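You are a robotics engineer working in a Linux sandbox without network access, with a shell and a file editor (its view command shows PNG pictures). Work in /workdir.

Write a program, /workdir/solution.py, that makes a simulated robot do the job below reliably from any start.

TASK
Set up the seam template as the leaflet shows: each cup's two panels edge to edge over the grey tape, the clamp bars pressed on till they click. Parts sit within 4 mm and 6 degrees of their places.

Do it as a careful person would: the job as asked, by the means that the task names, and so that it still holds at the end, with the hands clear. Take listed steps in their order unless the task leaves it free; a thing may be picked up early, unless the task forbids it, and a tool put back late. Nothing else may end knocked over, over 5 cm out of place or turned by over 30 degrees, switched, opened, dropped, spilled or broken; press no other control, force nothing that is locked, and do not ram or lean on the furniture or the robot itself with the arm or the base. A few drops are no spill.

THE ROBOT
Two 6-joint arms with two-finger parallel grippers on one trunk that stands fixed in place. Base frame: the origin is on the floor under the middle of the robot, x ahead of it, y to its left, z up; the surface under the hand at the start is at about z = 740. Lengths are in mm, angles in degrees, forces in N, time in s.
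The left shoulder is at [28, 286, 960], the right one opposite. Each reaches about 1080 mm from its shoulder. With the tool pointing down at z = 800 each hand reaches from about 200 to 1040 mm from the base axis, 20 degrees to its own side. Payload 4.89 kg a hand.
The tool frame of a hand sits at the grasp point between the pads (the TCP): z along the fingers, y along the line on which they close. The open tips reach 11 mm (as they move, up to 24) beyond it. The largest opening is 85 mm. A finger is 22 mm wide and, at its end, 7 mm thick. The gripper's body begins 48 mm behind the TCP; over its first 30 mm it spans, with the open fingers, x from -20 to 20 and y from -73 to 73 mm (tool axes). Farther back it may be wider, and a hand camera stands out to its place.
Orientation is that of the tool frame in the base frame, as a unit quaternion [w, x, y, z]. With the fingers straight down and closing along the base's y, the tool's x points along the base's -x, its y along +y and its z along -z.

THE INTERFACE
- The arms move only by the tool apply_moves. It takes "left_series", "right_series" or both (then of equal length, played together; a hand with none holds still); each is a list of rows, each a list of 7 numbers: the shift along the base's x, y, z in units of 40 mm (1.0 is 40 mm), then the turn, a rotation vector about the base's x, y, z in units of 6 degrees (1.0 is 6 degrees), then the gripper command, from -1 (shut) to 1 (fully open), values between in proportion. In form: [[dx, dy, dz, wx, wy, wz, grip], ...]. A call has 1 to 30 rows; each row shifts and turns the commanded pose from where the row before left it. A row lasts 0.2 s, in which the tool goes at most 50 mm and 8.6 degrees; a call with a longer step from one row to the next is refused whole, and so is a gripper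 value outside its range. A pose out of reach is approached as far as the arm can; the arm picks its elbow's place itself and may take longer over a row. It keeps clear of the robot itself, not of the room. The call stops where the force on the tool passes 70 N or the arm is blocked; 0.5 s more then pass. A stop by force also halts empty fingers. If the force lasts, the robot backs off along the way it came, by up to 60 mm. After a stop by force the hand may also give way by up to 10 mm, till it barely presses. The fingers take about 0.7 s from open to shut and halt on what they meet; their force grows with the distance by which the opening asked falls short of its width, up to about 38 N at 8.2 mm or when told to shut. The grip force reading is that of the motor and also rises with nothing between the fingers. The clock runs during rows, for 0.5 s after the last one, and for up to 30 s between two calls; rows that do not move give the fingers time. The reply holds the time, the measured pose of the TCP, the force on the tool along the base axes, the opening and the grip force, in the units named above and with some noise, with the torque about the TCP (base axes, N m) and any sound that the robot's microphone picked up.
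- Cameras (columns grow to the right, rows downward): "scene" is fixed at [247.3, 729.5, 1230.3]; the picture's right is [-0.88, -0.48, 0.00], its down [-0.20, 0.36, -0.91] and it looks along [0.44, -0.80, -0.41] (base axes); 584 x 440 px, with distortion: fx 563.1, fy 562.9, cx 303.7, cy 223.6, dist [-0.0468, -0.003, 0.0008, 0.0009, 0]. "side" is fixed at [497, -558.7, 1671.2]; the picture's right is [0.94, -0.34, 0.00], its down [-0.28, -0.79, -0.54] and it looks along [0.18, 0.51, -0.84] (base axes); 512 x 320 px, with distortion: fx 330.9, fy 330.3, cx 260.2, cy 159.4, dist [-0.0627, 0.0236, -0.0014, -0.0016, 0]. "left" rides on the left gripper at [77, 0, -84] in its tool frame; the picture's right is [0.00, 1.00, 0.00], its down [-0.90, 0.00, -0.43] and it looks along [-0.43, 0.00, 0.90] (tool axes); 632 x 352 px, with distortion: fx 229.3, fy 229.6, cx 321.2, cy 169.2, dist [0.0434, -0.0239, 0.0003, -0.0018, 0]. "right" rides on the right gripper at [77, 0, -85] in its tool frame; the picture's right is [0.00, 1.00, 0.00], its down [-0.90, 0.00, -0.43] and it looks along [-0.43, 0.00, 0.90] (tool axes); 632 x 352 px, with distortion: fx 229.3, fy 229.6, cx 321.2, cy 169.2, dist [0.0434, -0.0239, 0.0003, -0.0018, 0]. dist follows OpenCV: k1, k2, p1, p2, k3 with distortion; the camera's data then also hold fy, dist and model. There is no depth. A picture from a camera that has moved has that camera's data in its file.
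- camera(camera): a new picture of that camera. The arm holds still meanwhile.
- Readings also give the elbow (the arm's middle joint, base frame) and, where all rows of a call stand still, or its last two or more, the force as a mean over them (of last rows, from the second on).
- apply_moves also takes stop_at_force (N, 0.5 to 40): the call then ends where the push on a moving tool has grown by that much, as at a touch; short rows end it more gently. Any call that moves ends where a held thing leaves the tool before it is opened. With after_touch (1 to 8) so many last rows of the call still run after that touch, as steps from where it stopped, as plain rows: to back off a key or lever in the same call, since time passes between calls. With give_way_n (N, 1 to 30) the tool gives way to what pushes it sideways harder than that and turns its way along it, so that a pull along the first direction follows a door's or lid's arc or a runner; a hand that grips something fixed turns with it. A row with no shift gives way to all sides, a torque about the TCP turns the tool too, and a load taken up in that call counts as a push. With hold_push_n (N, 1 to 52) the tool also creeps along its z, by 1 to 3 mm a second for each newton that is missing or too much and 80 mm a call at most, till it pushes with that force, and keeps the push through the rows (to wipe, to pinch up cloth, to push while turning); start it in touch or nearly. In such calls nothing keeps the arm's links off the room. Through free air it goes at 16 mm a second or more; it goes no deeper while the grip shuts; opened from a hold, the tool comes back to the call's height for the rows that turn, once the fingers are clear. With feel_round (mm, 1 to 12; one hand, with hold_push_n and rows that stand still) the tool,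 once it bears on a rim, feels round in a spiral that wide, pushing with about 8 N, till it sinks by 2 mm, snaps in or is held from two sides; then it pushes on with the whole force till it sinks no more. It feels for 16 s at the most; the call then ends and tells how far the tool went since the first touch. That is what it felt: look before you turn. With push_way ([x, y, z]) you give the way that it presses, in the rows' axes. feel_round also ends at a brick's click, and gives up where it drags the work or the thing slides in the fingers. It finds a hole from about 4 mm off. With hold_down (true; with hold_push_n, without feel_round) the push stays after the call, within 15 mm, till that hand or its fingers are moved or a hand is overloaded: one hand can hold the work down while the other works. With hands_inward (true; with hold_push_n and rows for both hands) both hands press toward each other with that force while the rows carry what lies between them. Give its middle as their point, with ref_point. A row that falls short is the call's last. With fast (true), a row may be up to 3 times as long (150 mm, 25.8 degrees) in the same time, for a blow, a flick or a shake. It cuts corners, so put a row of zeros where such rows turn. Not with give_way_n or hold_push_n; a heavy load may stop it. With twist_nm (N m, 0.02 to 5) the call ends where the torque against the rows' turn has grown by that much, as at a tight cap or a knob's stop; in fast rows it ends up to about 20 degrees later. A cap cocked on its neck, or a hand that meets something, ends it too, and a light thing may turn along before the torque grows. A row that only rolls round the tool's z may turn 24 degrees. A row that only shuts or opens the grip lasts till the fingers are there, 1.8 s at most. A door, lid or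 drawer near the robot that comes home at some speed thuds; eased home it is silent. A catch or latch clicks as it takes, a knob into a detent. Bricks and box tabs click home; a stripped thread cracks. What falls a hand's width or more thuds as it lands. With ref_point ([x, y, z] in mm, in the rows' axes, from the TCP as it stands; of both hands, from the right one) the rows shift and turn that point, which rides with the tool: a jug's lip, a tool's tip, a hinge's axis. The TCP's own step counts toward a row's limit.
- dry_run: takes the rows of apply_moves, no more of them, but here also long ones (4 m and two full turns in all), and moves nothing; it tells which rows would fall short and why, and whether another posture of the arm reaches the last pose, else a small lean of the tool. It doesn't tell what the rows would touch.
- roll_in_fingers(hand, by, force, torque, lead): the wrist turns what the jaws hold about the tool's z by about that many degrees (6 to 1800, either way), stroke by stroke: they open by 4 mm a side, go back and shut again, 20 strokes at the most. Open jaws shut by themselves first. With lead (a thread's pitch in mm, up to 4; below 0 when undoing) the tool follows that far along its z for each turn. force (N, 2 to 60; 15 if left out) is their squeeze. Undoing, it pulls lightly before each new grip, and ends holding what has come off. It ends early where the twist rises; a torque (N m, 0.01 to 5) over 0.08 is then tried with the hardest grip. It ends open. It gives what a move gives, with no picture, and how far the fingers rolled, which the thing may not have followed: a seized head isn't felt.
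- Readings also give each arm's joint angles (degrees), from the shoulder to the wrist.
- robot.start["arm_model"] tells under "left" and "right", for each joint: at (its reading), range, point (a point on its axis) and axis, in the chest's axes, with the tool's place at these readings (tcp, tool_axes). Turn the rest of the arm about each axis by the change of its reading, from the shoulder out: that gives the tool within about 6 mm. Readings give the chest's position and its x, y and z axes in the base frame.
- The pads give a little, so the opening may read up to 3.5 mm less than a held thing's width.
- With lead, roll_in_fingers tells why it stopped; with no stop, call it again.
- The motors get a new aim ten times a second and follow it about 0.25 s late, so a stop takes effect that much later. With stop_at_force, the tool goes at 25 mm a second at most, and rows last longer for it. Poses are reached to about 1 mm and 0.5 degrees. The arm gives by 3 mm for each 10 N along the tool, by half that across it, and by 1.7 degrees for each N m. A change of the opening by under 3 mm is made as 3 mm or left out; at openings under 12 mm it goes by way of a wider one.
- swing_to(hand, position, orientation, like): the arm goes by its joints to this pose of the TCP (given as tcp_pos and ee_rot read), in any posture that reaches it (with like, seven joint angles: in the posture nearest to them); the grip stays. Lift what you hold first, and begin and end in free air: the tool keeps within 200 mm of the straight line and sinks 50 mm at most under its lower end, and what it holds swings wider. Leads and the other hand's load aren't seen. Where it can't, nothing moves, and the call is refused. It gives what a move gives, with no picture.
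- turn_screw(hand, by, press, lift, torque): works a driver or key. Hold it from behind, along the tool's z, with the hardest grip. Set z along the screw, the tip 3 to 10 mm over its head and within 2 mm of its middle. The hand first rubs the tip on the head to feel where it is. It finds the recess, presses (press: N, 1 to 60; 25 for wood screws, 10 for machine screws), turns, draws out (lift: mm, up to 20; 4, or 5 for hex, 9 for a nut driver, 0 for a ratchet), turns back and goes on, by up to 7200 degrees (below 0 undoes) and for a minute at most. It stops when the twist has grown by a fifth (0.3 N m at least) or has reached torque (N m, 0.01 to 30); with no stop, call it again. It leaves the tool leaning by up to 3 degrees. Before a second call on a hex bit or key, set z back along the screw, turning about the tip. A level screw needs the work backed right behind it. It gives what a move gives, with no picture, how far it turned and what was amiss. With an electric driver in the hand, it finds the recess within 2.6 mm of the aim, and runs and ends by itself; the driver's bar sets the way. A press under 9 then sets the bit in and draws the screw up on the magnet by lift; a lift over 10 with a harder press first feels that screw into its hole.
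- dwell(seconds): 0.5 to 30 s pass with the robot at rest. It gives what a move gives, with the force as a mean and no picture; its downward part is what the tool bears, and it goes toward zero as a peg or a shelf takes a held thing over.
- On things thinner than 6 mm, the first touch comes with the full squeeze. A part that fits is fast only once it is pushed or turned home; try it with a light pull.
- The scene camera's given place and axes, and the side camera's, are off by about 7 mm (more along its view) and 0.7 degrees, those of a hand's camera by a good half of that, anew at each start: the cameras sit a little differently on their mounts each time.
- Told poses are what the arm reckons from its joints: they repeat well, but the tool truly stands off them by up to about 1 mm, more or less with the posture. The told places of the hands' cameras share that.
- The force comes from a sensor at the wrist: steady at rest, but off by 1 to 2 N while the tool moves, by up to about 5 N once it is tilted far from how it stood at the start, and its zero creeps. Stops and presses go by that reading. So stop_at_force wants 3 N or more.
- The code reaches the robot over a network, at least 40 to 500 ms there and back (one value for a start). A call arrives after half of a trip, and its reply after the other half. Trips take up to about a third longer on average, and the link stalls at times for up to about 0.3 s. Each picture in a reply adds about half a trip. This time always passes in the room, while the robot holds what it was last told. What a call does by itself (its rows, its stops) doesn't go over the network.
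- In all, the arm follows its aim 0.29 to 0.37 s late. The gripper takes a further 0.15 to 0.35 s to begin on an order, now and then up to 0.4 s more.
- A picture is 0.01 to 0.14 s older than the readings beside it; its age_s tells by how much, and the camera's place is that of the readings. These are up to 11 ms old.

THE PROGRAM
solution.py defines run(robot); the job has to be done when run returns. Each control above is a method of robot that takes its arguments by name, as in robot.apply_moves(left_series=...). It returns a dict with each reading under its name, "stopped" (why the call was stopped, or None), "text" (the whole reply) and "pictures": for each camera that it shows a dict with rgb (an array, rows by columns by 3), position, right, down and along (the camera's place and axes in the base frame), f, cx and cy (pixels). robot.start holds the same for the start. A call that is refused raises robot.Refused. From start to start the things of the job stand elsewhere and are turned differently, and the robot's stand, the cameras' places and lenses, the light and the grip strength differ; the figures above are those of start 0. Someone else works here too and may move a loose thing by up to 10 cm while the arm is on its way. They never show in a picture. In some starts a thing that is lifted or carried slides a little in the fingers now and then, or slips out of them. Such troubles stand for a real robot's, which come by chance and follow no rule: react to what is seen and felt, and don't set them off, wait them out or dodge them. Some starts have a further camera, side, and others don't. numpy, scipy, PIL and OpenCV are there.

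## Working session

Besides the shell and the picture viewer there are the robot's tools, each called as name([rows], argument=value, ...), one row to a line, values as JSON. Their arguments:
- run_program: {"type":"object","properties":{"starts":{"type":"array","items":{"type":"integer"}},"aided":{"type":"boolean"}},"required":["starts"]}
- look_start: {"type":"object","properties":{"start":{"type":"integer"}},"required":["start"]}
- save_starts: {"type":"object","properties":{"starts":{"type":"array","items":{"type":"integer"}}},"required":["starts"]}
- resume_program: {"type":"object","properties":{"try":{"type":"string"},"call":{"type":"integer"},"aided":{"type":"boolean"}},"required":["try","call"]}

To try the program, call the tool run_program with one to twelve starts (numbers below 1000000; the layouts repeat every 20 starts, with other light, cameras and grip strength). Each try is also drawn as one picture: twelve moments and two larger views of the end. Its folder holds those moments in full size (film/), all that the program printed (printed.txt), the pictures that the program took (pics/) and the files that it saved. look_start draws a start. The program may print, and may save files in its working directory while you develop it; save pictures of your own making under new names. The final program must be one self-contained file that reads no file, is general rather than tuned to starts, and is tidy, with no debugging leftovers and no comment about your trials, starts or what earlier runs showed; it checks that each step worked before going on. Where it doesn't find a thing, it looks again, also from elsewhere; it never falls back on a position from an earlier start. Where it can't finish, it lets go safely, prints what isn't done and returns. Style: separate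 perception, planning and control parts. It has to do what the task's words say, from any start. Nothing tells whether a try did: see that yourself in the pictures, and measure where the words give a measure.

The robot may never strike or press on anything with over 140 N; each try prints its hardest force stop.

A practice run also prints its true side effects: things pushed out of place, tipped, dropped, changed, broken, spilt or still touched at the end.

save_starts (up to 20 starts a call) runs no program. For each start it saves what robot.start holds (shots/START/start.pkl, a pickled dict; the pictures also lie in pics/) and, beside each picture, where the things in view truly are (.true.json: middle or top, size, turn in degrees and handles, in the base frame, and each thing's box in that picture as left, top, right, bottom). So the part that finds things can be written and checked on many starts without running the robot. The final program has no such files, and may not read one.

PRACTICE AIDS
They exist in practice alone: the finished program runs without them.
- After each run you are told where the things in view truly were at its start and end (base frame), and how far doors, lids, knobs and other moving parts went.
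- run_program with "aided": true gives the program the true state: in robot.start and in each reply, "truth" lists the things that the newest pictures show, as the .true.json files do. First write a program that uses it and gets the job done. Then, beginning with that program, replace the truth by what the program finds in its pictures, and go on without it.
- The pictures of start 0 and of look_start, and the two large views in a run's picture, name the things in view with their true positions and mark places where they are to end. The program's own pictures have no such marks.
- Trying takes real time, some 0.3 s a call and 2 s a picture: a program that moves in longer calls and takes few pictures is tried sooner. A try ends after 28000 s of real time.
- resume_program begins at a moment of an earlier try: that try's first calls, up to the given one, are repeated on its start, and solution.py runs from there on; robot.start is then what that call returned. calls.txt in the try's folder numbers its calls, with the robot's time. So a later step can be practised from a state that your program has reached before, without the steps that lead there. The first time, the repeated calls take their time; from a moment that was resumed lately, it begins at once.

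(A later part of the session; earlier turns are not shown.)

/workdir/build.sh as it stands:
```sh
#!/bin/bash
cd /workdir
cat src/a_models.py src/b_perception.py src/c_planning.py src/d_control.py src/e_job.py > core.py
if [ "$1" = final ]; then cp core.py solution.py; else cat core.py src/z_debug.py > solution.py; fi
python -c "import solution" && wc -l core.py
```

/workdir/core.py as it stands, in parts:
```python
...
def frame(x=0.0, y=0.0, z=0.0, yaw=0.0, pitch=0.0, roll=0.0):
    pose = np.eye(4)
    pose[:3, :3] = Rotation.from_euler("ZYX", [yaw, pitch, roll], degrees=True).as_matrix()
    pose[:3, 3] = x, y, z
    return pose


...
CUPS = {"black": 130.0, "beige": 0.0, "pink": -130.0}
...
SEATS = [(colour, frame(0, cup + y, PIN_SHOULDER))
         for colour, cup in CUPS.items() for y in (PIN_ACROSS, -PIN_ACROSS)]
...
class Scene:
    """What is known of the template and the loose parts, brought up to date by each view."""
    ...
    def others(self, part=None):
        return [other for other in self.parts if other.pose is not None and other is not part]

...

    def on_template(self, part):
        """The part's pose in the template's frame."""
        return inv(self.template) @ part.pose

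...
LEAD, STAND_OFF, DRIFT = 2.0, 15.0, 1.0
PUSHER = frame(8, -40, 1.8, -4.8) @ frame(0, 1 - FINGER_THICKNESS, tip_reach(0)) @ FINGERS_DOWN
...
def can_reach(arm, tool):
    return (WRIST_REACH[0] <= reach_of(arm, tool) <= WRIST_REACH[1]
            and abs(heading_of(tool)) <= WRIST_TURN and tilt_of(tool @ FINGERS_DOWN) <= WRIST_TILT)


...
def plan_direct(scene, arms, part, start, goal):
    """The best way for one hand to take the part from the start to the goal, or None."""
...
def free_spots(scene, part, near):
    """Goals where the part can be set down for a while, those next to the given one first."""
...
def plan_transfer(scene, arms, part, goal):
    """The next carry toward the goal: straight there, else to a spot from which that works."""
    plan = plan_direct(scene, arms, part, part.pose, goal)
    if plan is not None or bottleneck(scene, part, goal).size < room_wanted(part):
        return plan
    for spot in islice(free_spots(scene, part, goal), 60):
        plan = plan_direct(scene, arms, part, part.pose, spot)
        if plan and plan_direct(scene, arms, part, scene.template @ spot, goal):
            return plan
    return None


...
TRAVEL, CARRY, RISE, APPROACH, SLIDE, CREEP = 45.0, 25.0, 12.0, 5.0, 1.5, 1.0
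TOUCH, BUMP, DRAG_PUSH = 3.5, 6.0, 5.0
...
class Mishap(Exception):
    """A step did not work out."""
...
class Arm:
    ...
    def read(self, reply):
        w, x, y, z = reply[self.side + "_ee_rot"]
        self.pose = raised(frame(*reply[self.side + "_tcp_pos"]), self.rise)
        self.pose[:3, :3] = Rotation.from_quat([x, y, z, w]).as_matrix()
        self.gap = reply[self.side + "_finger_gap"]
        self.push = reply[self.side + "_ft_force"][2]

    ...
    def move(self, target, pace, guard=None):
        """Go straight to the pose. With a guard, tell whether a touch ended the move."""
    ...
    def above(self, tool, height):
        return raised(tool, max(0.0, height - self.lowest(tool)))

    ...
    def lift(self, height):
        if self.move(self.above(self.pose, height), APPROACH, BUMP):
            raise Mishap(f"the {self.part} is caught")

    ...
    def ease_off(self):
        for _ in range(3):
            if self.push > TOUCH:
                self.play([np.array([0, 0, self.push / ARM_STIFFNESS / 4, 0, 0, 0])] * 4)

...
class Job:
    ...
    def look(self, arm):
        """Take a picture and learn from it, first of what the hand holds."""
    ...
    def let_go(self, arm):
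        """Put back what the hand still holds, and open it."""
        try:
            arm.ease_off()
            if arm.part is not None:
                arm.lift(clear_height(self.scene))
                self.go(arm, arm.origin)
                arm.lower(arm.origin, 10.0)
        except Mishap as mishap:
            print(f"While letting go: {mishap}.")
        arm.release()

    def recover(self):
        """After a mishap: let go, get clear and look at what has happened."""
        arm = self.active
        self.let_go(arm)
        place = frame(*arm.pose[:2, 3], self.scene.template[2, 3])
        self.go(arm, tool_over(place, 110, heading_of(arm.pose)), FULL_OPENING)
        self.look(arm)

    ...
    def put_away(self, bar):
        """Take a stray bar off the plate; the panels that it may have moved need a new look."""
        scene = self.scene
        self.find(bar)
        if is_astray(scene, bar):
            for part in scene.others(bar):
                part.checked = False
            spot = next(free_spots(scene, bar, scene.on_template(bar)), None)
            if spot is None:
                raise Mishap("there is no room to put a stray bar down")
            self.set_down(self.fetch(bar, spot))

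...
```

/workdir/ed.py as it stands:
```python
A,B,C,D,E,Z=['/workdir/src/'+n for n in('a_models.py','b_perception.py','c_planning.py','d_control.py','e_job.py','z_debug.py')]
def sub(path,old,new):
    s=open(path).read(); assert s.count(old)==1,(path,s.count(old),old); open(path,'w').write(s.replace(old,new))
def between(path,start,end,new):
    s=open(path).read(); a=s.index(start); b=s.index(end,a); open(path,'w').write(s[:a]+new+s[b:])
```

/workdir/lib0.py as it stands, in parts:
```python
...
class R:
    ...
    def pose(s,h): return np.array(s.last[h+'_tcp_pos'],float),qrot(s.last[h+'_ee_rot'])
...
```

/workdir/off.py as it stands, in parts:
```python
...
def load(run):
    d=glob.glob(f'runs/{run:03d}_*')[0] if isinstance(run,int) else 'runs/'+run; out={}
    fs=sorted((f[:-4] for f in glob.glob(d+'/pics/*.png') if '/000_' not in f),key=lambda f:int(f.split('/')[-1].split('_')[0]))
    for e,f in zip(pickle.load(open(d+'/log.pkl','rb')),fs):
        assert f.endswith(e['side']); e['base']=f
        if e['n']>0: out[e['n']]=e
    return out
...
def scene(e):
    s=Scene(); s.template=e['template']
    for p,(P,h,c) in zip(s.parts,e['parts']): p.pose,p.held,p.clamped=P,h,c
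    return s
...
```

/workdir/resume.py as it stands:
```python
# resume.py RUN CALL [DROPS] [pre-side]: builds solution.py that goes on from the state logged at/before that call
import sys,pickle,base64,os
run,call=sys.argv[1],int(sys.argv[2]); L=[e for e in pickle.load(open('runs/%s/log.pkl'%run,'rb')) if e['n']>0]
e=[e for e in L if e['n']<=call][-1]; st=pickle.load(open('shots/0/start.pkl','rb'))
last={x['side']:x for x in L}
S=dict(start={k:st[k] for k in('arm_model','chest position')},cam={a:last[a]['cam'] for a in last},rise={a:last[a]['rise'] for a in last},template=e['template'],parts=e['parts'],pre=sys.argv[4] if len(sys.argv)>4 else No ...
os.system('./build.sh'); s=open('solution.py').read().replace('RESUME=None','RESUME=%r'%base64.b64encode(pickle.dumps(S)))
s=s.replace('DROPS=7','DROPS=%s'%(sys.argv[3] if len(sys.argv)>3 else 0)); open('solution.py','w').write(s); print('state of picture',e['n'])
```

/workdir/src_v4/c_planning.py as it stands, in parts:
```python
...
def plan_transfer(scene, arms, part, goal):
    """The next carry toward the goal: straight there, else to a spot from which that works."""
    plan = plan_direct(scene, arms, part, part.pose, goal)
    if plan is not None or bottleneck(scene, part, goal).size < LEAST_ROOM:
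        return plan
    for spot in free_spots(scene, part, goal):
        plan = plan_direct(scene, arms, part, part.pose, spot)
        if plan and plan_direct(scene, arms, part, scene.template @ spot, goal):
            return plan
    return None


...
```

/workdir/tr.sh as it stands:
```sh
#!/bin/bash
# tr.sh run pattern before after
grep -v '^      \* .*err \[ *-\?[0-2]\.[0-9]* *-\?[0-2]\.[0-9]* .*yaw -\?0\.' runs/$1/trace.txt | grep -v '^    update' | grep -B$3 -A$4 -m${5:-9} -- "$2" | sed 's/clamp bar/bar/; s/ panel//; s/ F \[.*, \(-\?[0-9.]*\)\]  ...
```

run_program(starts=[60,61,62,63,64,65,66,67], aided=true)

```text
start 60: the program ran to its end; ended at 974 s after 526 calls; force stops 0; side effects: none; picture: runs/022_start60/film.png
truly, at the start (base frame, mm): wide cup panel middle [795.0, 225.0, 758.0], turned -90.0 degrees; slim cup panel middle [795.0, -415.0, 758.0], turned -90.0 degrees; wide cup panel middle [795.0, 325.0, 758.0], turned -90.0 degrees; slim cup panel middle [640.0, -365.0, 758.0], turned -90.0 degrees; wide cup panel middle [640.0, 275.0, 758.0], turned -90.0 degrees; slim cup panel middle [795.0, -315.0, 758.0], turned -90.0 degrees; clamp bar middle [662.0, 60.0, 757.0], turned 0.0 degrees; clamp bar middle [662.0, -150.0, 757.0], turned 0.0 degrees; clamp bar middle [620.0, 60.0, 757.0], turned 0.0 degrees; clamp bar middle [610.0, -286.0, 757.0], turned -108.0 degrees; clamp bar middle [541.0, 102.0, 749.0], turned 176.0 degrees; clamp bar middle [578.0, -150.0, 757.0], turned 0.0 degrees; seam template board middle [720.0, -45.0, 748.0], turned -90.0 degrees; seam template middle [785.0, -45.0, 759.0], turned -90.0 degrees
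truly, at the end (base frame, mm): wide cup panel middle [783.0, 113.0, 758.0], turned -90.0 degrees; slim cup panel middle [784.0, 65.0, 758.0], turned -90.0 degrees; wide cup panel middle [785.0, -18.0, 758.0], turned -90.0 degrees; slim cup panel middle [785.0, -65.0, 758.0], turned -90.0 degrees; wide cup panel middle [786.0, -147.0, 758.0], turned -89.0 degrees; slim cup panel middle [785.0, -195.0, 758.0], turned -89.0 degrees; clamp bar middle [785.0, -197.0, 771.0], turned 90.0 degrees; clamp bar middle [785.0, -153.0, 771.0], turned -90.0 degrees; clamp bar middle [784.0, 63.0, 771.0], turned 90.0 degrees; clamp bar middle [784.0, -67.0, 771.0], turned -90.0 degrees; clamp bar middle [783.0, 107.0, 771.0], turned 90.0 degrees; clamp bar middle [784.0, -23.0, 771.0], turned -89.0 degrees
1 Trying again: the fingers met something on the way to the black wide panel.
1 The template is set up.
drops 7
calls 526 pictures 99 robot s 973.5 real s 818 cpu 54

start 61: the program ran to its end; ended at 1059 s after 543 calls; force stops 0; side effects: none; picture: runs/022_start61/film.png
truly, at the start (base frame, mm): wide cup panel middle [795.0, 275.0, 758.0], turned -90.0 degrees; slim cup panel middle [795.0, -365.0, 758.0], turned -90.0 degrees; wide cup panel middle [795.0, 375.0, 758.0], turned -90.0 degrees; slim cup panel middle [640.0, -315.0, 758.0], turned -90.0 degrees; wide cup panel middle [640.0, 325.0, 758.0], turned -90.0 degrees; slim cup panel middle [795.0, -265.0, 758.0], turned -90.0 degrees; clamp bar middle [662.0, 110.0, 757.0], turned 0.0 degrees; clamp bar middle [662.0, -100.0, 757.0], turned 0.0 degrees; clamp bar middle [620.0, 110.0, 757.0], turned 0.0 degrees; clamp bar middle [620.0, -100.0, 757.0], turned 0.0 degrees;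 clamp bar middle [569.0, 62.0, 757.0], turned -166.0 degrees; clamp bar middle [548.0, -127.0, 755.0], turned 171.0 degrees; seam template board middle [720.0, 5.0, 748.0], turned -90.0 degrees; seam template middle [785.0, 5.0, 759.0], turned -90.0 degrees
truly, at the end (base frame, mm): wide cup panel middle [784.0, 163.0, 758.0], turned -90.0 degrees; slim cup panel middle [786.0, 115.0, 758.0], turned -90.0 degrees; wide cup panel middle [787.0, 33.0, 758.0], turned -90.0 degrees; slim cup panel middle [786.0, -14.0, 758.0], turned -90.0 degrees; wide cup panel middle [787.0, -98.0, 758.0], turned -90.0 degrees; slim cup panel middle [786.0, -146.0, 758.0], turned -90.0 degrees; clamp bar middle [785.0, 113.0, 771.0], turned -90.0 degrees; clamp bar middle [785.0, -17.0, 771.0], turned 90.0 degrees; clamp bar middle [785.0, 157.0, 771.0], turned 90.0 degrees; clamp bar middle [785.0, 27.0, 771.0], turned 90.0 degrees; clamp bar middle [785.0, -103.0, 771.0], turned -90.0 degrees; clamp bar middle [785.0, -147.0, 771.0], turned -90.0 degrees
2 Trying again: the push was blocked.
1 Trying again: there is no way to take the beige wide panel to its place.
2 Trying again: the fingers did not close on the clamp bar.
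1 Trying again: the clamp bar met something over its place.
1 The template is set up.
drops 7
calls 543 pictures 105 robot s 1058.9 real s 882 cpu 61

start 62: the program ran to its end; ended at 1179 s after 537 calls; force stops 1, the hardest at 70 N; side effects: none; picture: runs/022_start62/film.png
truly, at the start (base frame, mm): wide cup panel middle [795.0, 275.0, 758.0], turned -90.0 degrees; slim cup panel middle [795.0, -365.0, 758.0], turned -90.0 degrees; wide cup panel middle [795.0, 375.0, 758.0], turned -90.0 degrees; slim cup panel middle [640.0, -315.0, 758.0], turned -90.0 degrees; wide cup panel middle [640.0, 325.0, 758.0], turned -90.0 degrees; slim cup panel middle [795.0, -265.0, 758.0], turned -90.0 degrees; clamp bar middle [662.0, 110.0, 757.0], turned 0.0 degrees; clamp bar middle [662.0, -100.0, 757.0], turned 0.0 degrees; clamp bar middle [620.0, 110.0, 757.0], turned 0.0 degrees; clamp bar middle [620.0, -100.0, 757.0], turned 0.0 degrees; clamp bar middle [578.0, 110.0, 757.0], turned 0.0 degrees; clamp bar middle [578.0, -100.0, 757.0], turned 0.0 degrees; seam template board middle [720.0, 5.0, 748.0], turned -90.0 degrees; seam template middle [785.0, 5.0, 759.0], turned -90.0 degrees
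truly, at the end (base frame, mm): wide cup panel middle [785.0, 163.0, 758.0], turned -90.0 degrees; slim cup panel middle [785.0, 115.0, 758.0], turned -90.0 degrees; wide cup panel middle [786.0, 33.0, 758.0], turned -90.0 degrees; slim cup panel middle [786.0, -15.0, 758.0], turned -90.0 degrees; wide cup panel middle [787.0, -98.0, 758.0], turned -90.0 degrees; slim cup panel middle [786.0, -146.0, 758.0], turned -90.0 degrees; clamp bar middle [785.0, -147.0, 771.0], turned 90.0 degrees; clamp bar middle [785.0, -103.0, 771.0], turned 90.0 degrees; clamp bar middle [785.0, 113.0, 771.0], turned 90.0 degrees; clamp bar middle [785.0, -17.0, 771.0], turned 90.0 degrees; clamp bar middle [785.0, 157.0, 771.0], turned 90.0 degrees; clamp bar middle [785.0, 27.0, 771.0], turned 90.0 degrees
2 Trying again: the fingers did not close on the beige wide panel.
1 Trying again: the beige wide panel can't be got at.
1 The template is set up.
drops 5
calls 537 pictures 100 robot s 1178.5 real s 968 cpu 57

start 63: the program ran to its end; ended at 861 s after 409 calls; force stops 0; side effects: none; picture: runs/022_start63/film.png
truly, at the start (base frame, mm): wide cup panel middle [795.0, 275.0, 758.0], turned -90.0 degrees; slim cup panel middle [795.0, -365.0, 758.0], turned -90.0 degrees; wide cup panel middle [795.0, 375.0, 758.0], turned -90.0 degrees; slim cup panel middle [640.0, -315.0, 758.0], turned -90.0 degrees; wide cup panel middle [640.0, 325.0, 758.0], turned -90.0 degrees; slim cup panel middle [795.0, -265.0, 758.0], turned -90.0 degrees; clamp bar middle [662.0, 110.0, 757.0], turned 0.0 degrees; clamp bar middle [662.0, -100.0, 757.0], turned 0.0 degrees; clamp bar middle [620.0, 110.0, 757.0], turned 0.0 degrees; clamp bar middle [620.0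, -100.0, 757.0], turned 0.0 degrees; clamp bar middle [578.0, 110.0, 757.0], turned 0.0 degrees; clamp bar middle [552.0, -114.0, 755.0], turned 9.0 degrees; seam template board middle [720.0, 5.0, 748.0], turned -90.0 degrees; seam template middle [785.0, 5.0, 759.0], turned -90.0 degrees
truly, at the end (base frame, mm): wide cup panel middle [784.0, 163.0, 758.0], turned -90.0 degrees; slim cup panel middle [785.0, 115.0, 758.0], turned -90.0 degrees; wide cup panel middle [785.0, 33.0, 758.0], turned -90.0 degrees; slim cup panel middle [785.0, -15.0, 758.0], turned -90.0 degrees; wide cup panel middle [785.0, -96.0, 758.0], turned -90.0 degrees; slim cup panel middle [785.0, -144.0, 758.0], turned -90.0 degrees; clamp bar middle [785.0, -147.0, 771.0], turned 90.0 degrees; clamp bar middle [785.0, -103.0, 771.0], turned -90.0 degrees; clamp bar middle [785.0, 113.0, 771.0], turned 90.0 degrees; clamp bar middle [785.0, -17.0, 771.0], turned 90.0 degrees; clamp bar middle [785.0, 157.0, 771.0], turned 90.0 degrees; clamp bar middle [785.0, 27.0, 771.0], turned 90.0 degrees
1 The template is set up.
drops 5
calls 409 pictures 73 robot s 861.2 real s 752 cpu 53

start 64: the program ran to its end; ended at 1608 s after 698 calls; force stops 0; side effects: none; picture: runs/022_start64/film.png
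truly, at the start (base frame, mm): wide cup panel middle [695.0, 275.0, 758.0], turned -90.0 degrees; slim cup panel middle [695.0, -365.0, 758.0], turned -90.0 degrees; wide cup panel middle [695.0, 375.0, 758.0], turned -90.0 degrees; slim cup panel middle [540.0, -315.0, 758.0], turned -90.0 degrees; wide cup panel middle [540.0, 325.0, 758.0], turned -90.0 degrees; slim cup panel middle [695.0, -265.0, 758.0], turned -90.0 degrees; clamp bar middle [562.0, 110.0, 757.0], turned 0.0 degrees; clamp bar middle [562.0, -100.0, 757.0], turned 0.0 degrees; clamp bar middle [520.0, 110.0, 757.0], turned 0.0 degrees; clamp bar middle [525.0, -126.0, 757.0], turned -177.0 degrees; clamp bar middle [478.0, 110.0, 757.0], turned 0.0 degrees; clamp bar middle [478.0, -100.0, 757.0], turned 0.0 degrees; seam template board middle [620.0, 5.0, 748.0], turned -90.0 degrees; seam template middle [685.0, 5.0, 759.0], turned -90.0 degrees
truly, at the end (base frame, mm): wide cup panel middle [682.0, 160.0, 758.0], turned -90.0 degrees; slim cup panel middle [684.0, 112.0, 758.0], turned -90.0 degrees; wide cup panel middle [684.0, 31.0, 758.0], turned -90.0 degrees; slim cup panel middle [685.0, -17.0, 758.0], turned -90.0 degrees; wide cup panel middle [687.0, -99.0, 758.0], turned -90.0 degrees; slim cup panel middle [685.0, -147.0, 758.0], turned -89.0 degrees; clamp bar middle [685.0, -150.0, 771.0], turned -89.0 degrees; clamp bar middle [685.0, -106.0, 771.0], turned 90.0 degrees; clamp bar middle [683.0, 110.0, 771.0], turned 90.0 degrees; clamp bar middle [684.0, -20.0, 771.0], turned -90.0 degrees; clamp bar middle [683.0, 154.0, 771.0], turned 90.0 degrees; clamp bar middle [684.0, 24.0, 771.0], turned 90.0 degrees
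1 Trying again: the fingers met something on the way to the black slim panel.
5 Trying again: the push was blocked.
1 Trying again: the fingers did not close on the pink wide panel.
5 Trying again: the pink wide panel is caught.
2 While letting go: the pink wide panel is caught.
1 The template is set up.
drops 7
calls 698 pictures 134 robot s 1607.6 real s 1258 cpu 70

start 65: the program ran to its end; ended at 1102 s after 590 calls; force stops 0; side effects: none; picture: runs/022_start65/film.png
truly, at the start (base frame, mm): wide cup panel middle [795.0, 275.0, 758.0], turned -90.0 degrees; slim cup panel middle [795.0, -365.0, 758.0], turned -90.0 degrees; wide cup panel middle [795.0, 375.0, 758.0], turned -90.0 degrees; slim cup panel middle [640.0, -315.0, 758.0], turned -90.0 degrees; wide cup panel middle [640.0, 325.0, 758.0], turned -90.0 degrees; slim cup panel middle [795.0, -265.0, 758.0], turned -90.0 degrees; clamp bar middle [655.0, 80.0, 757.0], turned -178.0 degrees; clamp bar middle [662.0, -100.0, 757.0], turned 0.0 degrees; clamp bar middle [620.0, 110.0, 757.0], turned 0.0 degrees; clamp bar middle [620.0, -100.0, 757.0], turned 0.0 degrees; clamp bar middle [578.0, 110.0, 757.0], turned 0.0 degrees; clamp bar middle [586.0, -74.0, 757.0], turned 0.0 degrees; seam template board middle [720.0, 5.0, 748.0], turned -90.0 degrees; seam template middle [785.0, 5.0, 759.0], turned -90.0 degrees
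truly, at the end (base frame, mm): wide cup panel middle [785.0, 166.0, 758.0], turned -91.0 degrees; slim cup panel middle [785.0, 118.0, 758.0], turned -91.0 degrees; wide cup panel middle [787.0, 33.0, 758.0], turned -90.0 degrees; slim cup panel middle [785.0, -14.0, 758.0], turned -90.0 degrees; wide cup panel middle [787.0, -97.0, 758.0], turned -90.0 degrees; slim cup panel middle [786.0, -145.0, 758.0], turned -90.0 degrees; clamp bar middle [785.0, -147.0, 771.0], turned -90.0 degrees; clamp bar middle [785.0, -103.0, 771.0], turned 90.0 degrees; clamp bar middle [785.0, 113.0, 771.0], turned 90.0 degrees; clamp bar middle [785.0, -17.0, 771.0], turned 90.0 degrees; clamp bar middle [785.0, 157.0, 771.0], turned -90.0 degrees; clamp bar middle [785.0, 27.0, 771.0], turned 90.0 degrees
3 Trying again: the fingers did not close on the black wide panel.
1 Trying again: there is no way to take the black wide panel to its place.
1 Trying again: the push was blocked.
1 Trying again: the fingers did not close on the beige wide panel.
1 The template is set up.
drops 7
calls 590 pictures 112 robot s 1102.4 real s 922 cpu 70

start 66: the program ran to its end; ended at 747 s after 377 calls; force stops 0; side effects: none; picture: runs/022_start66/film.png
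truly, at the start (base frame, mm): wide cup panel middle [795.0, 325.0, 758.0], turned -90.0 degrees; slim cup panel middle [795.0, -315.0, 758.0], turned -90.0 degrees; wide cup panel middle [795.0, 425.0, 758.0], turned -90.0 degrees; slim cup panel middle [640.0, -265.0, 758.0], turned -90.0 degrees; wide cup panel middle [640.0, 375.0, 758.0], turned -90.0 degrees; slim cup panel middle [795.0, -215.0, 758.0], turned -90.0 degrees; clamp bar middle [662.0, 160.0, 757.0], turned 0.0 degrees; clamp bar middle [662.0, -50.0, 757.0], turned 0.0 degrees; clamp bar middle [623.0, 213.0, 757.0], turned -174.0 degrees; clamp bar middle [620.0, -50.0, 757.0], turned 0.0 degrees; clamp bar middle [578.0, 160.0, 757.0], turned 0.0 degrees; clamp bar middle [578.0, -50.0, 757.0], turned 0.0 degrees; seam template board middle [720.0, 55.0, 748.0], turned -90.0 degrees; seam template middle [785.0, 55.0, 759.0], turned -90.0 degrees; seam template leaflet middle [1034.0, 167.0, 873.0], turned -81.0 degrees
truly, at the end (base frame, mm): wide cup panel middle [784.0, 212.0, 758.0], turned -90.0 degrees; slim cup panel middle [785.0, 165.0, 758.0], turned -90.0 degrees; wide cup panel middle [786.0, 82.0, 758.0], turned -90.0 degrees; slim cup panel middle [786.0, 34.0, 758.0], turned -90.0 degrees; wide cup panel middle [783.0, -48.0, 758.0], turned -90.0 degrees; slim cup panel middle [786.0, -96.0, 758.0], turned -90.0 degrees; clamp bar middle [785.0, 77.0, 771.0], turned 90.0 degrees; clamp bar middle [785.0, -97.0, 771.0], turned 90.0 degrees; clamp bar middle [785.0, 163.0, 771.0], turned -90.0 degrees; clamp bar middle [785.0, -53.0, 771.0], turned 90.0 degrees; clamp bar middle [785.0, 207.0, 771.0], turned 90.0 degrees; clamp bar middle [785.0, 33.0, 771.0], turned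 90.0 degrees
1 Trying again: the pink wide panel isn't seen in the fingers.
1 The template is set up.
drops 3
calls 377 pictures 69 robot s 746.5 real s 635 cpu 43

start 67: the program ran to its end; ended at 1024 s after 532 calls; force stops 0; side effects: none; picture: runs/022_start67/film.png
truly, at the start (base frame, mm): wide cup panel middle [745.0, 325.0, 758.0], turned -90.0 degrees; slim cup panel middle [745.0, -315.0, 758.0], turned -90.0 degrees; wide cup panel middle [745.0, 425.0, 758.0], turned -90.0 degrees; slim cup panel middle [590.0, -265.0, 758.0], turned -90.0 degrees; wide cup panel middle [590.0, 375.0, 758.0], turned -90.0 degrees; slim cup panel middle [745.0, -215.0, 758.0], turned -90.0 degrees; clamp bar middle [613.0, -25.0, 757.0], turned 2.0 degrees; clamp bar middle [493.0, -1.0, 749.0], turned 176.0 degrees; clamp bar middle [580.0, 244.0, 757.0], turned -174.0 degrees; clamp bar middle [570.0, -50.0, 757.0], turned 0.0 degrees; clamp bar middle [521.0, 179.0, 757.0], turned 173.0 degrees; clamp bar middle [558.0, -183.0, 757.0], turned 90.0 degrees; seam template board middle [670.0, 55.0, 748.0], turned -90.0 degrees; seam template middle [735.0, 55.0, 759.0], turned -90.0 degrees; seam template leaflet middle [979.0, 93.0, 873.0], turned -92.0 degrees
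truly, at the end (base frame, mm): wide cup panel middle [735.0, 212.0, 758.0], turned -90.0 degrees; slim cup panel middle [735.0, 165.0, 758.0], turned -90.0 degrees; wide cup panel middle [737.0, 84.0, 758.0], turned -89.0 degrees; slim cup panel middle [735.0, 36.0, 758.0], turned -89.0 degrees; wide cup panel middle [736.0, -47.0, 758.0], turned -90.0 degrees; slim cup panel middle [735.0, -97.0, 758.0], turned -91.0 degrees; clamp bar middle [735.0, -53.0, 771.0], turned 90.0 degrees; clamp bar middle [735.0, -97.0, 771.0], turned -90.0 degrees; clamp bar middle [735.0, 163.0, 771.0], turned -90.0 degrees; clamp bar middle [735.0, 33.0, 771.0], turned 90.0 degrees; clamp bar middle [735.0, 207.0, 771.0], turned 90.0 degrees; clamp bar middle [735.0, 77.0, 771.0], turned 90.0 degrees; seam template board middle [670.0, 55.0, 748.0], turned -90.0 degrees
1 Trying again: the fingers did not close on the black wide panel.
1 Trying again: the fingers met something on the way to the clamp bar.
1 The template is set up.
drops 7
calls 532 pictures 99 robot s 1024.2 real s 876 cpu 59
```

```bash
cd /workdir && ./tr.sh 022_start62 'stopped in row' 14 4 1; echo; grep FINAL runs/022_start65/trace.txt; grep -n -E 'locate black|^> (push|inspect black|clamp black)|^Try' runs/022_start65/trace.txt | tail -22 | cut -c1-170; python - <<'EOF'
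from off import *
L=load('020_start55')
print([(n,e['side'][0]) for n,e in L.items() if n<374 and e['truth'] and any(t['name'].startswith('clamp') and t['centre'][0]<590 and t['centre'][1]<0 for t in e['truth'])][-4:],[(n,e['side'][0]) for n,e in L.items() if 290<n<374])
EOF
```

```text
> examine beige wide
  #159 362s l n6 g- [761.5, 244.5, 818.4] Fz -0.5 gap 64.9   
  #160 picture left
    locate beige wide 1 [790.5 239.4 747.9 | -0.0 t21.2] on T [5.3 234.4 -8.1 | 0.1 t21.2] sup 0.97/112 err [-1.7  0.1  0.2] yaw -0.0 tilt 21
  #161 365s l n5 g- [761.6, 202.2, 834.0] Fz -1.3 gap 64.9   
  #162 picture left
    locate beige wide 2 [791.0 239.5 747.1 | -0.2 t21.7] on T [5.8 234.5 -8.9 | -0.1 t21.7] sup 0.97/224 err [-1.1  0.2 -0.4] yaw -0.2 tilt 21
  #163 368s l n5 g- [761.8, 244.7, 819.0] Fz -0.9 gap 64.9   
  #164 370s l n4 g- [759.5, 248.0, 809.5] Fz -1.4 gap 64.9   
  #165 373s l n8 g6.0 [760.0, 258.8, 780.8] Fz -1.0 gap 64.9   
  #166 375s l n6 g3.5 [760.9, 260.5, 779.0] Fz -0.6 gap 64.9  TOUCH 
  #167 378s l n3 g- [761.0, 259.8, 782.5] Fz 7.5 gap 51.3   
Trying again: the fingers did not close on the beige wide.
> recover
  #168 380s l n4 g- [760.8, 259.3, 784.9] Fz 2.4 gap 49.3  stopped in row 4 (left hand): the force on the tool passed its limit at 70 N (the readings are from after 
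  #169 382s l n3 g- [761.5, 259.5, 784.2] Fz 1.0 gap 54.3   
  #170 385s l n6 g- [760.8, 259.5, 813.4] Fz -1.3 gap 54.3   
  #171 387s l n7 g- [762.1, 259.9, 866.9] Fz -0.6 gap 85.1   
  #172 picture left

FINAL [('black', [-0.5, 1.0, 0.3], [-0.0, 1.3, 0.6]), ('beige', [1.3, 1.0, 0.2], [0.1, 1.6, 0.5]), ('pink', [0.9, -0.3, 0.4], [-0.6, 0.9, -0.2])]
379:    locate black slim panel 2 [838.8 -203.9 748.0 | 0.1 t0.0] on T [53.6 -207.7 -8.0 | -0.1 t0.0] sup 0.99/224 err [-0.2 -1.4  0.5] yaw 0.1 tilt 0
402:    locate black slim panel 1 [784.9 83.0 756.0 | -0.2 t0.0] on T [0.4 77.9 0.0 | -0.2 t0.0] sup 1.00/116 err [-1.2 -0.5  0.5] yaw -0.2 tilt 0
412:Trying again: the black slim panel has left the fingers.
424:    locate black slim panel 1 [784.8 84.2 756.0 | 1.3 t0.0] on T [0.3 78.9 0.0 | 1.2 t0.0] sup 0.99/116 err [-0.7 -0.3  0.5] yaw 0.3 tilt 0
427:    locate black slim panel 2 [784.9 84.2 756.0 | 1.3 t0.0] on T [0.3 78.9 -0.0 | 1.2 t0.0] sup 1.00/213 err [-0.6 -0.3  0.5] yaw 0.3 tilt 0
444:> inspect black
449:    locate black wide panel 1 [783.5 133.4 756.0 | -0.2 t0.0] on T [-1.0 127.9 -0.0 | -0.2 t0.0] sup 1.00/103 err [-1.4 -0.1  0.5] yaw -0.2 tilt 0
450:    locate black slim panel 1 [782.7 121.1 756.0 | 0.6 t0.0] on T [-1.8 115.5 -0.0 | 0.6 t0.0] sup 0.99/116 err [-1.1  0.6  0.5] yaw -0.4 tilt 0
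451:> push_seam_shut black
458:> inspect black
463:    locate black wide panel 1 [784.0 136.5 756.0 | 0.4 t0.0] on T [-0.4 131.0 -0.0 | 0.3 t0.0] sup 1.00/67 err [-0.2  0.   0.5] yaw 0.4 tilt 0
464:    locate black slim panel 1 [784.1 136.8 756.0 | 0.7 t0.0] on T [-0.2 131.3 -0.0 | 0.6 t0.0] sup 1.00/66 err [-0.7  0.3  0.5] yaw 0.7 tilt 0
480:Trying again: the beige wide panel has left the fingers.
528:Trying again: the fingers did not close on the beige wide panel.
589:Trying again: the beige wide panel has left the fingers.
643:Trying again: the beige slim panel has left the fingers.
669:Trying again: the beige slim panel has left the fingers.
707:> push_seam_shut beige
776:> push_seam_shut pink
789:> clamp black [0.0 152.0 5.0 | 0.0 t0.0]
813:> clamp black [0.0 108.0 5.0 | 0.0 t0.0]
959:> inspect black
[(340, 'l'), (347, 'l'), (357, 'l'), (364, 'l')] [(293, 'l'), (297, 'r'), (304, 'r'), (306, 'r'), (313, 'r'), (320, 'r'), (324, 'l'), (332, 'l'), (336, 'r'), (340, 'l'), (347, 'l'), (357, 'l'), (364, 'l'), (373, 'r')]
```

```bash
cd /workdir && python - <<'EOF'
from off import *
L=load('022_start65'); last=None
for n,e in L.items():
    b=[(t['centre'],t['yaw']) for t in e['truth'] or [] if t['name'].startswith('slim') and abs(t['centre'][1]-116)<6]
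    if b and b!=last: print(n,b); last=b
EOF
grep -E 'DROP' -A1 runs/022_start65/trace.txt | grep -v '^--' | cut -c1-75 | paste - - | tail -4; ./tr.sh 022_start64 'is caught' 12 6 1; grep -E 'DRAG|DROP' runs/022_start64/trace.txt | sed 's/clamp bar/bar/; s/ panel//; s/share [0-9.]* //; s/\.[0-9]//g; s/^  //' | cut -c1-150
```

```text
276 [([785.0, 116.0, 758.0], -90.0)]
366 [([785.0, 118.0, 758.0], -91.0)]
  DROP beige wide panel share 0.41 at [5.2 201.3 27.3 | -0.0 t0.4]	  #285 542s l n3 g- [767.4, 234.5, 802.0] F [0.2, 0.1, 0.2] gap 66.7   
  DROP beige wide panel share 0.41 at [4.4 128.9 26.3 | 1.5 t7.0]	  #350 645s l n3 g- [766.2, 157.9, 807.0] F [0.3, 0.5, 0.3] gap 67.3   
  DROP beige slim panel share 0.28 at [-104.3 -218.4 26.0 | -0.3 t0.5]	  #384 703s r n3 g- [692.2, -234.3, 804.3] F [-0.5, -0.6, 0.1] gap 53.1   
  DROP beige slim panel share 0.31 at [-71.6 -156.2 26.1 | 0.3 t0.5]	  #400 728s r n3 g- [724.6, -171.9, 804.4] F [-0.4, -0.4, 0.1] gap 53.1   
  #329 picture right
    locate pink wide 1 [626.1 -17.3 761.7 | -18.8 t13.3] on T [-57.6 -22.3 5.7 | -19.0 t13.3] sup 0.97/112 err [-2.4  1.5  0.5] yaw 0.2 tilt 14
  #330 788s r n5 g- [620.0, 51.8, 864.5] Fz 0.2 gap 64.7   
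  #331 picture right
    locate pink wide 2 [626.4 -17.3 761.6 | -18.8 t12.7] on T [-57.3 -22.3 5.6 | -19.0 t12.7] sup 0.95/197 err [-2.2  1.6  0.1] yaw 0.2 tilt 14
  #332 791s r n5 g- [606.7, 10.4, 829.5] Fz 0.6 gap 64.7   
  #333 793s r n4 g- [600.5, 3.0, 821.0] Fz 0.5 gap 64.7   
  #334 796s r n8 g6.0 [604.6, 9.4, 789.6] Fz 0.4 gap 64.7   
  #335 798s r n2 g- [603.8, 8.8, 790.6] Fz 0.4 gap 64.7   
  #336 800s r n6 g3.5 [603.2, 11.0, 786.7] Fz 0.8 gap 64.7   
  #337 802s r n3 g- [604.2, 12.8, 787.9] Fz 3.8 gap 54.2   
  #338 804s r n6 g6.0 [603.9, 13.0, 789.1] Fz 0.7 gap 54.2  TOUCH 
Trying again: the pink wide is caught.
> recover
  #339 806s r n6 g6.0 [603.9, 10.6, 808.7] Fz 0.2 gap 54.2   
  #340 808s r n4 g- [604.1, 13.2, 810.4] Fz 0.2 gap 54.2   
  #341 810s r n5 g6.0 [604.1, 12.4, 792.5] Fz 2.7 gap 54.2   
  #342 813s r n16 g3.5 [604.3, 13.1, 788.2] Fz 1.3 gap 54.2  TOUCH 
  #343 815s r n3 g- [603.6, 12.3, 788.3] Fz 0.6 gap 59.7   
DROP black slim at [5 -189 26 | 0 t0]
DRAG drag black slim [6 -190 0 | 1 t13] goal [6 -182 2 | 1 t13] got [6 -187 2 | 1 t16]
DRAG push black slim [6 -187 2 | 1 t16] goal [6 -179 5 | 1 t16] got [5 -181 5 | 4 t21]
DRAG push black slim [5 -181 5 | 4 t21] goal [5 -173 0 | 4 t0] got [5 -172 -0 | 4 t0]
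DROP beige wide at [5 198 26 | 0 t0]
DRAG push beige wide [5 200 -8 | 0 t0] goal [-114 200 -8 | 0 t0] got [-105 195 -8 | 0 t0]
DROP beige wide at [-12 19 26 | -0 t0]
DROP beige slim at [-98 -206 26 | -0 t0]
DROP pink wide at [-109 193 27 | 0 t0]
DROP pink wide at [-39 -18 25 | 0 t0]
DRAG push pink wide [-39 -15 5 | 0 t12] goal [-39 -30 5 | 0 t12] got [-39 -15 5 | 0 t12]
DRAG push pink wide [-41 -18 4 | -2 t12] goal [-52 -29 4 | -2 t12] got [-41 -18 4 | -2 t12]
DRAG push pink wide [-57 -22 5 | -18 t12] goal [-57 -30 5 | -18 t12] got [-57 -22 5 | -18 t12]
DRAG push pink wide [-55 -22 4 | -16 t10] goal [-55 -30 4 | -16 t10] got [-55 -22 4 | -16 t10]
DRAG push pink wide [-55 -22 5 | -17 t13] goal [-55 -30 5 | -17 t13] got [-55 -22 5 | -17 t13]
DRAG push pink wide [-55 -22 5 | -17 t11] goal [-63 -22 5 | -17 t11] got [-64 -20 5 | -25 t12]
DROP pink wide at [-26 -87 26 | -10 t5]
DRAG drag pink wide [-28 -86 -0 | -10 t0] goal [0 -114 0 | -10 t0] got [0 -111 -0 | -10 t0]
DRAG push pink wide [0 -111 -0 | -10 t0] goal [-4 -117 0 | -10 t0] got [-5 -117 -0 | -12 t0]
DRAG drag beige slim [-3 -4 -0 | -4 t0] goal [-3 -12 0 | -4 t0] got [-3 -11 -0 | -4 t0]
```

```bash
cd /workdir && cat > e2.py <<'EOF'
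from ed import *
sub(D,'''        if self.move(self.above(self.pose, height), APPROACH, BUMP):
            raise Mishap(f"the {self.part} is caught")''','''        """Raise the held part. A first stop may come from a load going off the fingers."""
        if all(self.move(self.above(self.pose, height), APPROACH, BUMP) for _ in range(2)):
            raise Mishap(f"the {self.part} is caught")''')
sub(E,'''            arm.ease_off()
            if arm.part is not None:
''','''            if arm.part is not None:
                arm.ease_off()
''')
sub(B,'''    def on_template(self, part):''','''    def doubt(self):
        """Something may have moved the loose parts a little: they all need a new close look."""
        for part in self.parts:
            part.checked = False

    def on_template(self, part):''')
sub(E,'''        """Take a stray bar off the plate; the panels that it may have moved need a new look."""''','''        """Take a stray bar off the plate."""''')
sub(E,'''            for part in scene.others(bar):
                part.checked = False
''','''            scene.doubt()
''')
sub(E,'''        arm = self.active
        self.let_go(arm)
''','''        arm = self.active
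        self.scene.doubt()
        self.let_go(arm)
''')
EOF
python e2.py; grep -n ' pop' runs/*/trace.txt | cut -c1-140
```

```text
runs/014_start41/trace.txt:690:  #398 866s r n3 g- [783.6, -15.4, 797.9] F [0.3, -0.2, -0.6] gap 21.9 pop  
runs/014_start47/trace.txt:479:  #289 554s l n3 g- [736.6, 206.9, 794.9] F [0.5, -0.2, 0.4] gap 22.0 pop  
runs/018_start47/trace.txt:1:PRE pop
```

```bash
cd /workdir && python resume.py 014_start47 288 0 left
```

```text
1889 core.py
state of picture 284
```

resume_program(try="014_start47", call=288, aided=true)

```text
start 47: the program ran to its end; ended at 855 s after 160 calls; force stops 0; side effects: none; picture: runs/023_start47/film.png
truly, at the start (base frame, mm): wide cup panel middle [745.0, 325.0, 758.0], turned -90.0 degrees; slim cup panel middle [745.0, -315.0, 758.0], turned -90.0 degrees; wide cup panel middle [745.0, 425.0, 758.0], turned -90.0 degrees; slim cup panel middle [590.0, -265.0, 758.0], turned -90.0 degrees; wide cup panel middle [590.0, 375.0, 758.0], turned -90.0 degrees; slim cup panel middle [745.0, -215.0, 758.0], turned -90.0 degrees; clamp bar middle [613.0, -25.0, 757.0], turned 2.0 degrees; clamp bar middle [493.0, -1.0, 749.0], turned 176.0 degrees; clamp bar middle [580.0, 244.0, 757.0], turned -174.0 degrees; clamp bar middle [570.0, -50.0, 757.0], turned 0.0 degrees; clamp bar middle [521.0, 179.0, 757.0], turned 173.0 degrees; clamp bar middle [558.0, -183.0, 757.0], turned 90.0 degrees; seam template board middle [670.0, 55.0, 748.0], turned -90.0 degrees; seam template middle [735.0, 55.0, 759.0], turned -90.0 degrees; seam template leaflet middle [979.0, 93.0, 873.0], turned -92.0 degrees
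truly, at the end (base frame, mm): wide cup panel middle [735.0, 214.0, 758.0], turned -90.0 degrees; slim cup panel middle [736.0, 166.0, 758.0], turned -90.0 degrees; wide cup panel middle [736.0, 82.0, 758.0], turned -90.0 degrees; slim cup panel middle [735.0, 34.0, 758.0], turned -90.0 degrees; wide cup panel middle [737.0, -48.0, 758.0], turned -90.0 degrees; slim cup panel middle [735.0, -96.0, 758.0], turned -90.0 degrees; clamp bar middle [735.0, -97.0, 771.0], turned 90.0 degrees; clamp bar middle [735.0, 77.0, 771.0], turned 90.0 degrees; clamp bar middle [735.0, 207.0, 771.0], turned 90.0 degrees; clamp bar middle [735.0, -53.0, 771.0], turned 90.0 degrees; clamp bar middle [735.0, 163.0, 771.0], turned 90.0 degrees; clamp bar middle [735.0, 33.0, 771.0], turned 90.0 degrees; seam template board middle [670.0, 55.0, 748.0], turned -90.0 degrees
1 PRE pop
1 The template is set up.
drops 0
calls 156 pictures 29 robot s 854.6 real s 284 cpu 10
```

```bash
cd /workdir && python - <<'EOF'
from ed import *
sub(C,'for spot in islice(free_spots(scene, part, goal), 60):','for spot in free_spots(scene, part, goal):')
EOF
./build.sh; grep -hE 'DRAG' runs/022_start6[0-35-7]/trace.txt | sed 's/clamp bar/bar/; s/ panel//; s/\.[0-9]//g; s/^  DRAG //' | cut -c1-130; cat > t29.py <<'EOF'
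exec(open('t24.py').read().split('for idx')[0])
e0=L[min(k for k in L if k>30)]
for tx,ty,yaw in((635,-95,0),(635,155,0),(835,-95,0),(835,155,0),(885,5,0),(785,-145,0),(785,205,0),(735,5,25),(735,5,-25),(585,5,0)):
    s=Scene(); s.template=T=frame(tx,ty,756,yaw)
    for p,(x,y) in zip(s.parts,((10,242.5),(10,-346.5),(10,342.5),(-145,-296.5),(-145,292.5),(10,-246.5))): p.pose=T@frame(x,y)
    for p,(x,y) in zip(s.bars,product((-123,-165,-207),(105,-105))): p.pose=T@frame(x,y,-8,90)
    out=[]; t0=time.time()
    for c,(w,sl) in s.pairs.items():
        for p,g in((w,frame(y=CUPS[c]-LEAD)),(sl,frame(-1,CUPS[c]-15))):
            n=0
            while n<3:
                pl=plan_transfer(s,arms,p,g); n+=1
                if pl is None: out.append('X'); break
                p.pose=T@pl.goal
                if norm(pl.goal[:3,3]-g[:3,3])<1: out.append(str(n)); break
        sl.pose=w.pose=T@frame(y=CUPS[c]); out.append('p' if any(can_reach(a,w.pose@PUSHER) for a in arms) else 'PX')
    for c,seat in SEATS:
        loose=[b for b in s.bars if not b.clamped]; P={b:plan_direct(s,arms,b,b.pose,seat) for b in loose}
        b=min(P,key=lambda b:(P[b] is None,P[b].cost if P[b] else 0)); pl=P[b] or plan_transfer(s,arms,b,seat)
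        out.append('1' if P[b] else '2' if pl else 'X'); b.pose=T@seat; b.clamped=True
    print(tx,ty,yaw,' '.join(out),'%.1fs'%(time.time()-t0))
EOF
python t29.py
```

```text
1889 core.py
drag black wide [6 211 -7 | 0 t10] goal [6 219 -6 | 0 t10] got [6 216 -8 | 1 t12]
push beige wide [6 193 -1 | 1 t7] goal [6 178 1 | 1 t7] got [1 178 1 | -0 t10]
drag black slim [-0 125 -0 | 5 t0] goal [-0 110 0 | 5 t0] got [0 112 0 | 5 t0]
drag black wide [-0 125 -0 | 5 t0] goal [-0 133 0 | 5 t0] got [-0 132 -0 | 5 t0]
push beige wide [5 198 -8 | 1 t0] goal [-114 198 -8 | 1 t0] got [5 198 -8 | 1 t0]
drag beige wide [-12 195 -8 | 0 t0] goal [-30 212 -8 | 0 t0] got [-27 208 -8 | 0 t0]
drag beige wide [5 207 -8 | 0 t9] goal [5 215 -6 | 0 t9] got [5 215 -8 | 0 t11]
drag beige wide [5 215 -9 | 0 t12] goal [5 223 -7 | 0 t12] got [6 219 -8 | 2 t11]
push beige wide [7 219 -9 | 1 t13] goal [7 227 -7 | 1 t13] got [6 226 -8 | 0 t14]
push beige wide [6 226 -8 | 0 t14] goal [6 234 -6 | 0 t14] got [6 234 -8 | 0 t18]
push beige wide [5 234 -8 | -0 t21] goal [5 242 -5 | -0 t21] got [6 240 -0 | 0 t0]
drag bar [-86 133 8 | 141 t85] goal [-94 124 -1 | 141 t0] got [-84 138 2 | 144 t2]
drag black slim [2 131 -0 | -0 t0] goal [2 106 0 | -0 t0] got [3 107 -0 | -1 t0]
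push black slim [6 -199 -8 | 0 t0] goal [-113 -199 -8 | 0 t0] got [-108 -195 -8 | -0 t0]
push black slim [-109 -195 -8 | -0 t0] goal [-109 -210 -8 | -0 t0] got [-108 -210 -8 | -0 t0]
push black wide [3 195 -2 | 0 t1] goal [-86 195 -8 | 0 t0] got [-0 195 -0 | -0 t0]
push black wide [5 196 -8 | 1 t0] goal [-84 196 -8 | 1 t0] got [5 196 -8 | 1 t0]
drag black wide [-15 195 -5 | -0 t2] goal [-33 212 -8 | -0 t0] got [-27 208 -8 | -0 t0]
push black slim [7 -209 -8 | 1 t0] goal [67 -209 -8 | 1 t0] got [39 -195 -8 | -0 t0]
drag black slim [39 -195 -8 | -0 t0] goal [57 -213 -8 | -0 t0] got [53 -207 -8 | -0 t0]
drag beige wide [5 203 -7 | 0 t7] goal [5 211 -6 | 0 t7] got [6 208 -8 | 1 t9]
drag beige wide [6 208 -7 | 0 t9] goal [6 216 -6 | 0 t9] got [6 216 -7 | 1 t10]
drag beige wide [6 216 -7 | 1 t10] goal [6 224 -6 | 1 t10] got [7 218 -8 | 2 t11]
drag black wide [6 206 -8 | 1 t10] goal [6 214 -7 | 1 t10] got [7 210 -8 | 1 t11]
drag black wide [7 210 -8 | 1 t10] goal [7 218 -7 | 1 t10] got [5 216 -8 | -0 t12]
drag beige slim [-0 0 -0 | 0 t0] goal [-0 -14 0 | 0 t0] got [-0 -14 -0 | 0 t0]
635 -95 0 1 1 p 1 1 p 1 1 p 1 1 1 1 1 1 0.3s
635 155 0 1 1 p 1 1 p 1 1 p 1 1 1 1 1 1 0.3s
835 -95 0 1 1 p 1 1 p 1 1 p 1 1 1 1 1 1 0.3s
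835 155 0 1 2 p 1 1 p 1 1 p 1 1 1 1 1 1 0.8s
885 5 0 1 2 p 1 X PX X 1 p 1 1 1 X 1 1 5.1s
785 -145 0 1 1 p 1 1 p 1 1 p 1 1 1 1 1 1 0.3s
785 205 0 1 2 p 1 1 p 1 1 p 1 1 1 1 1 1 0.4s
735 5 25 1 1 p 1 1 p 1 1 p 1 1 1 1 1 1 0.3s
735 5 -25 1 1 p 1 1 p 1 1 p 1 1 1 1 1 1 0.3s
585 5 0 1 1 p 1 1 p 1 1 p 1 1 1 1 1 1 0.2s
```

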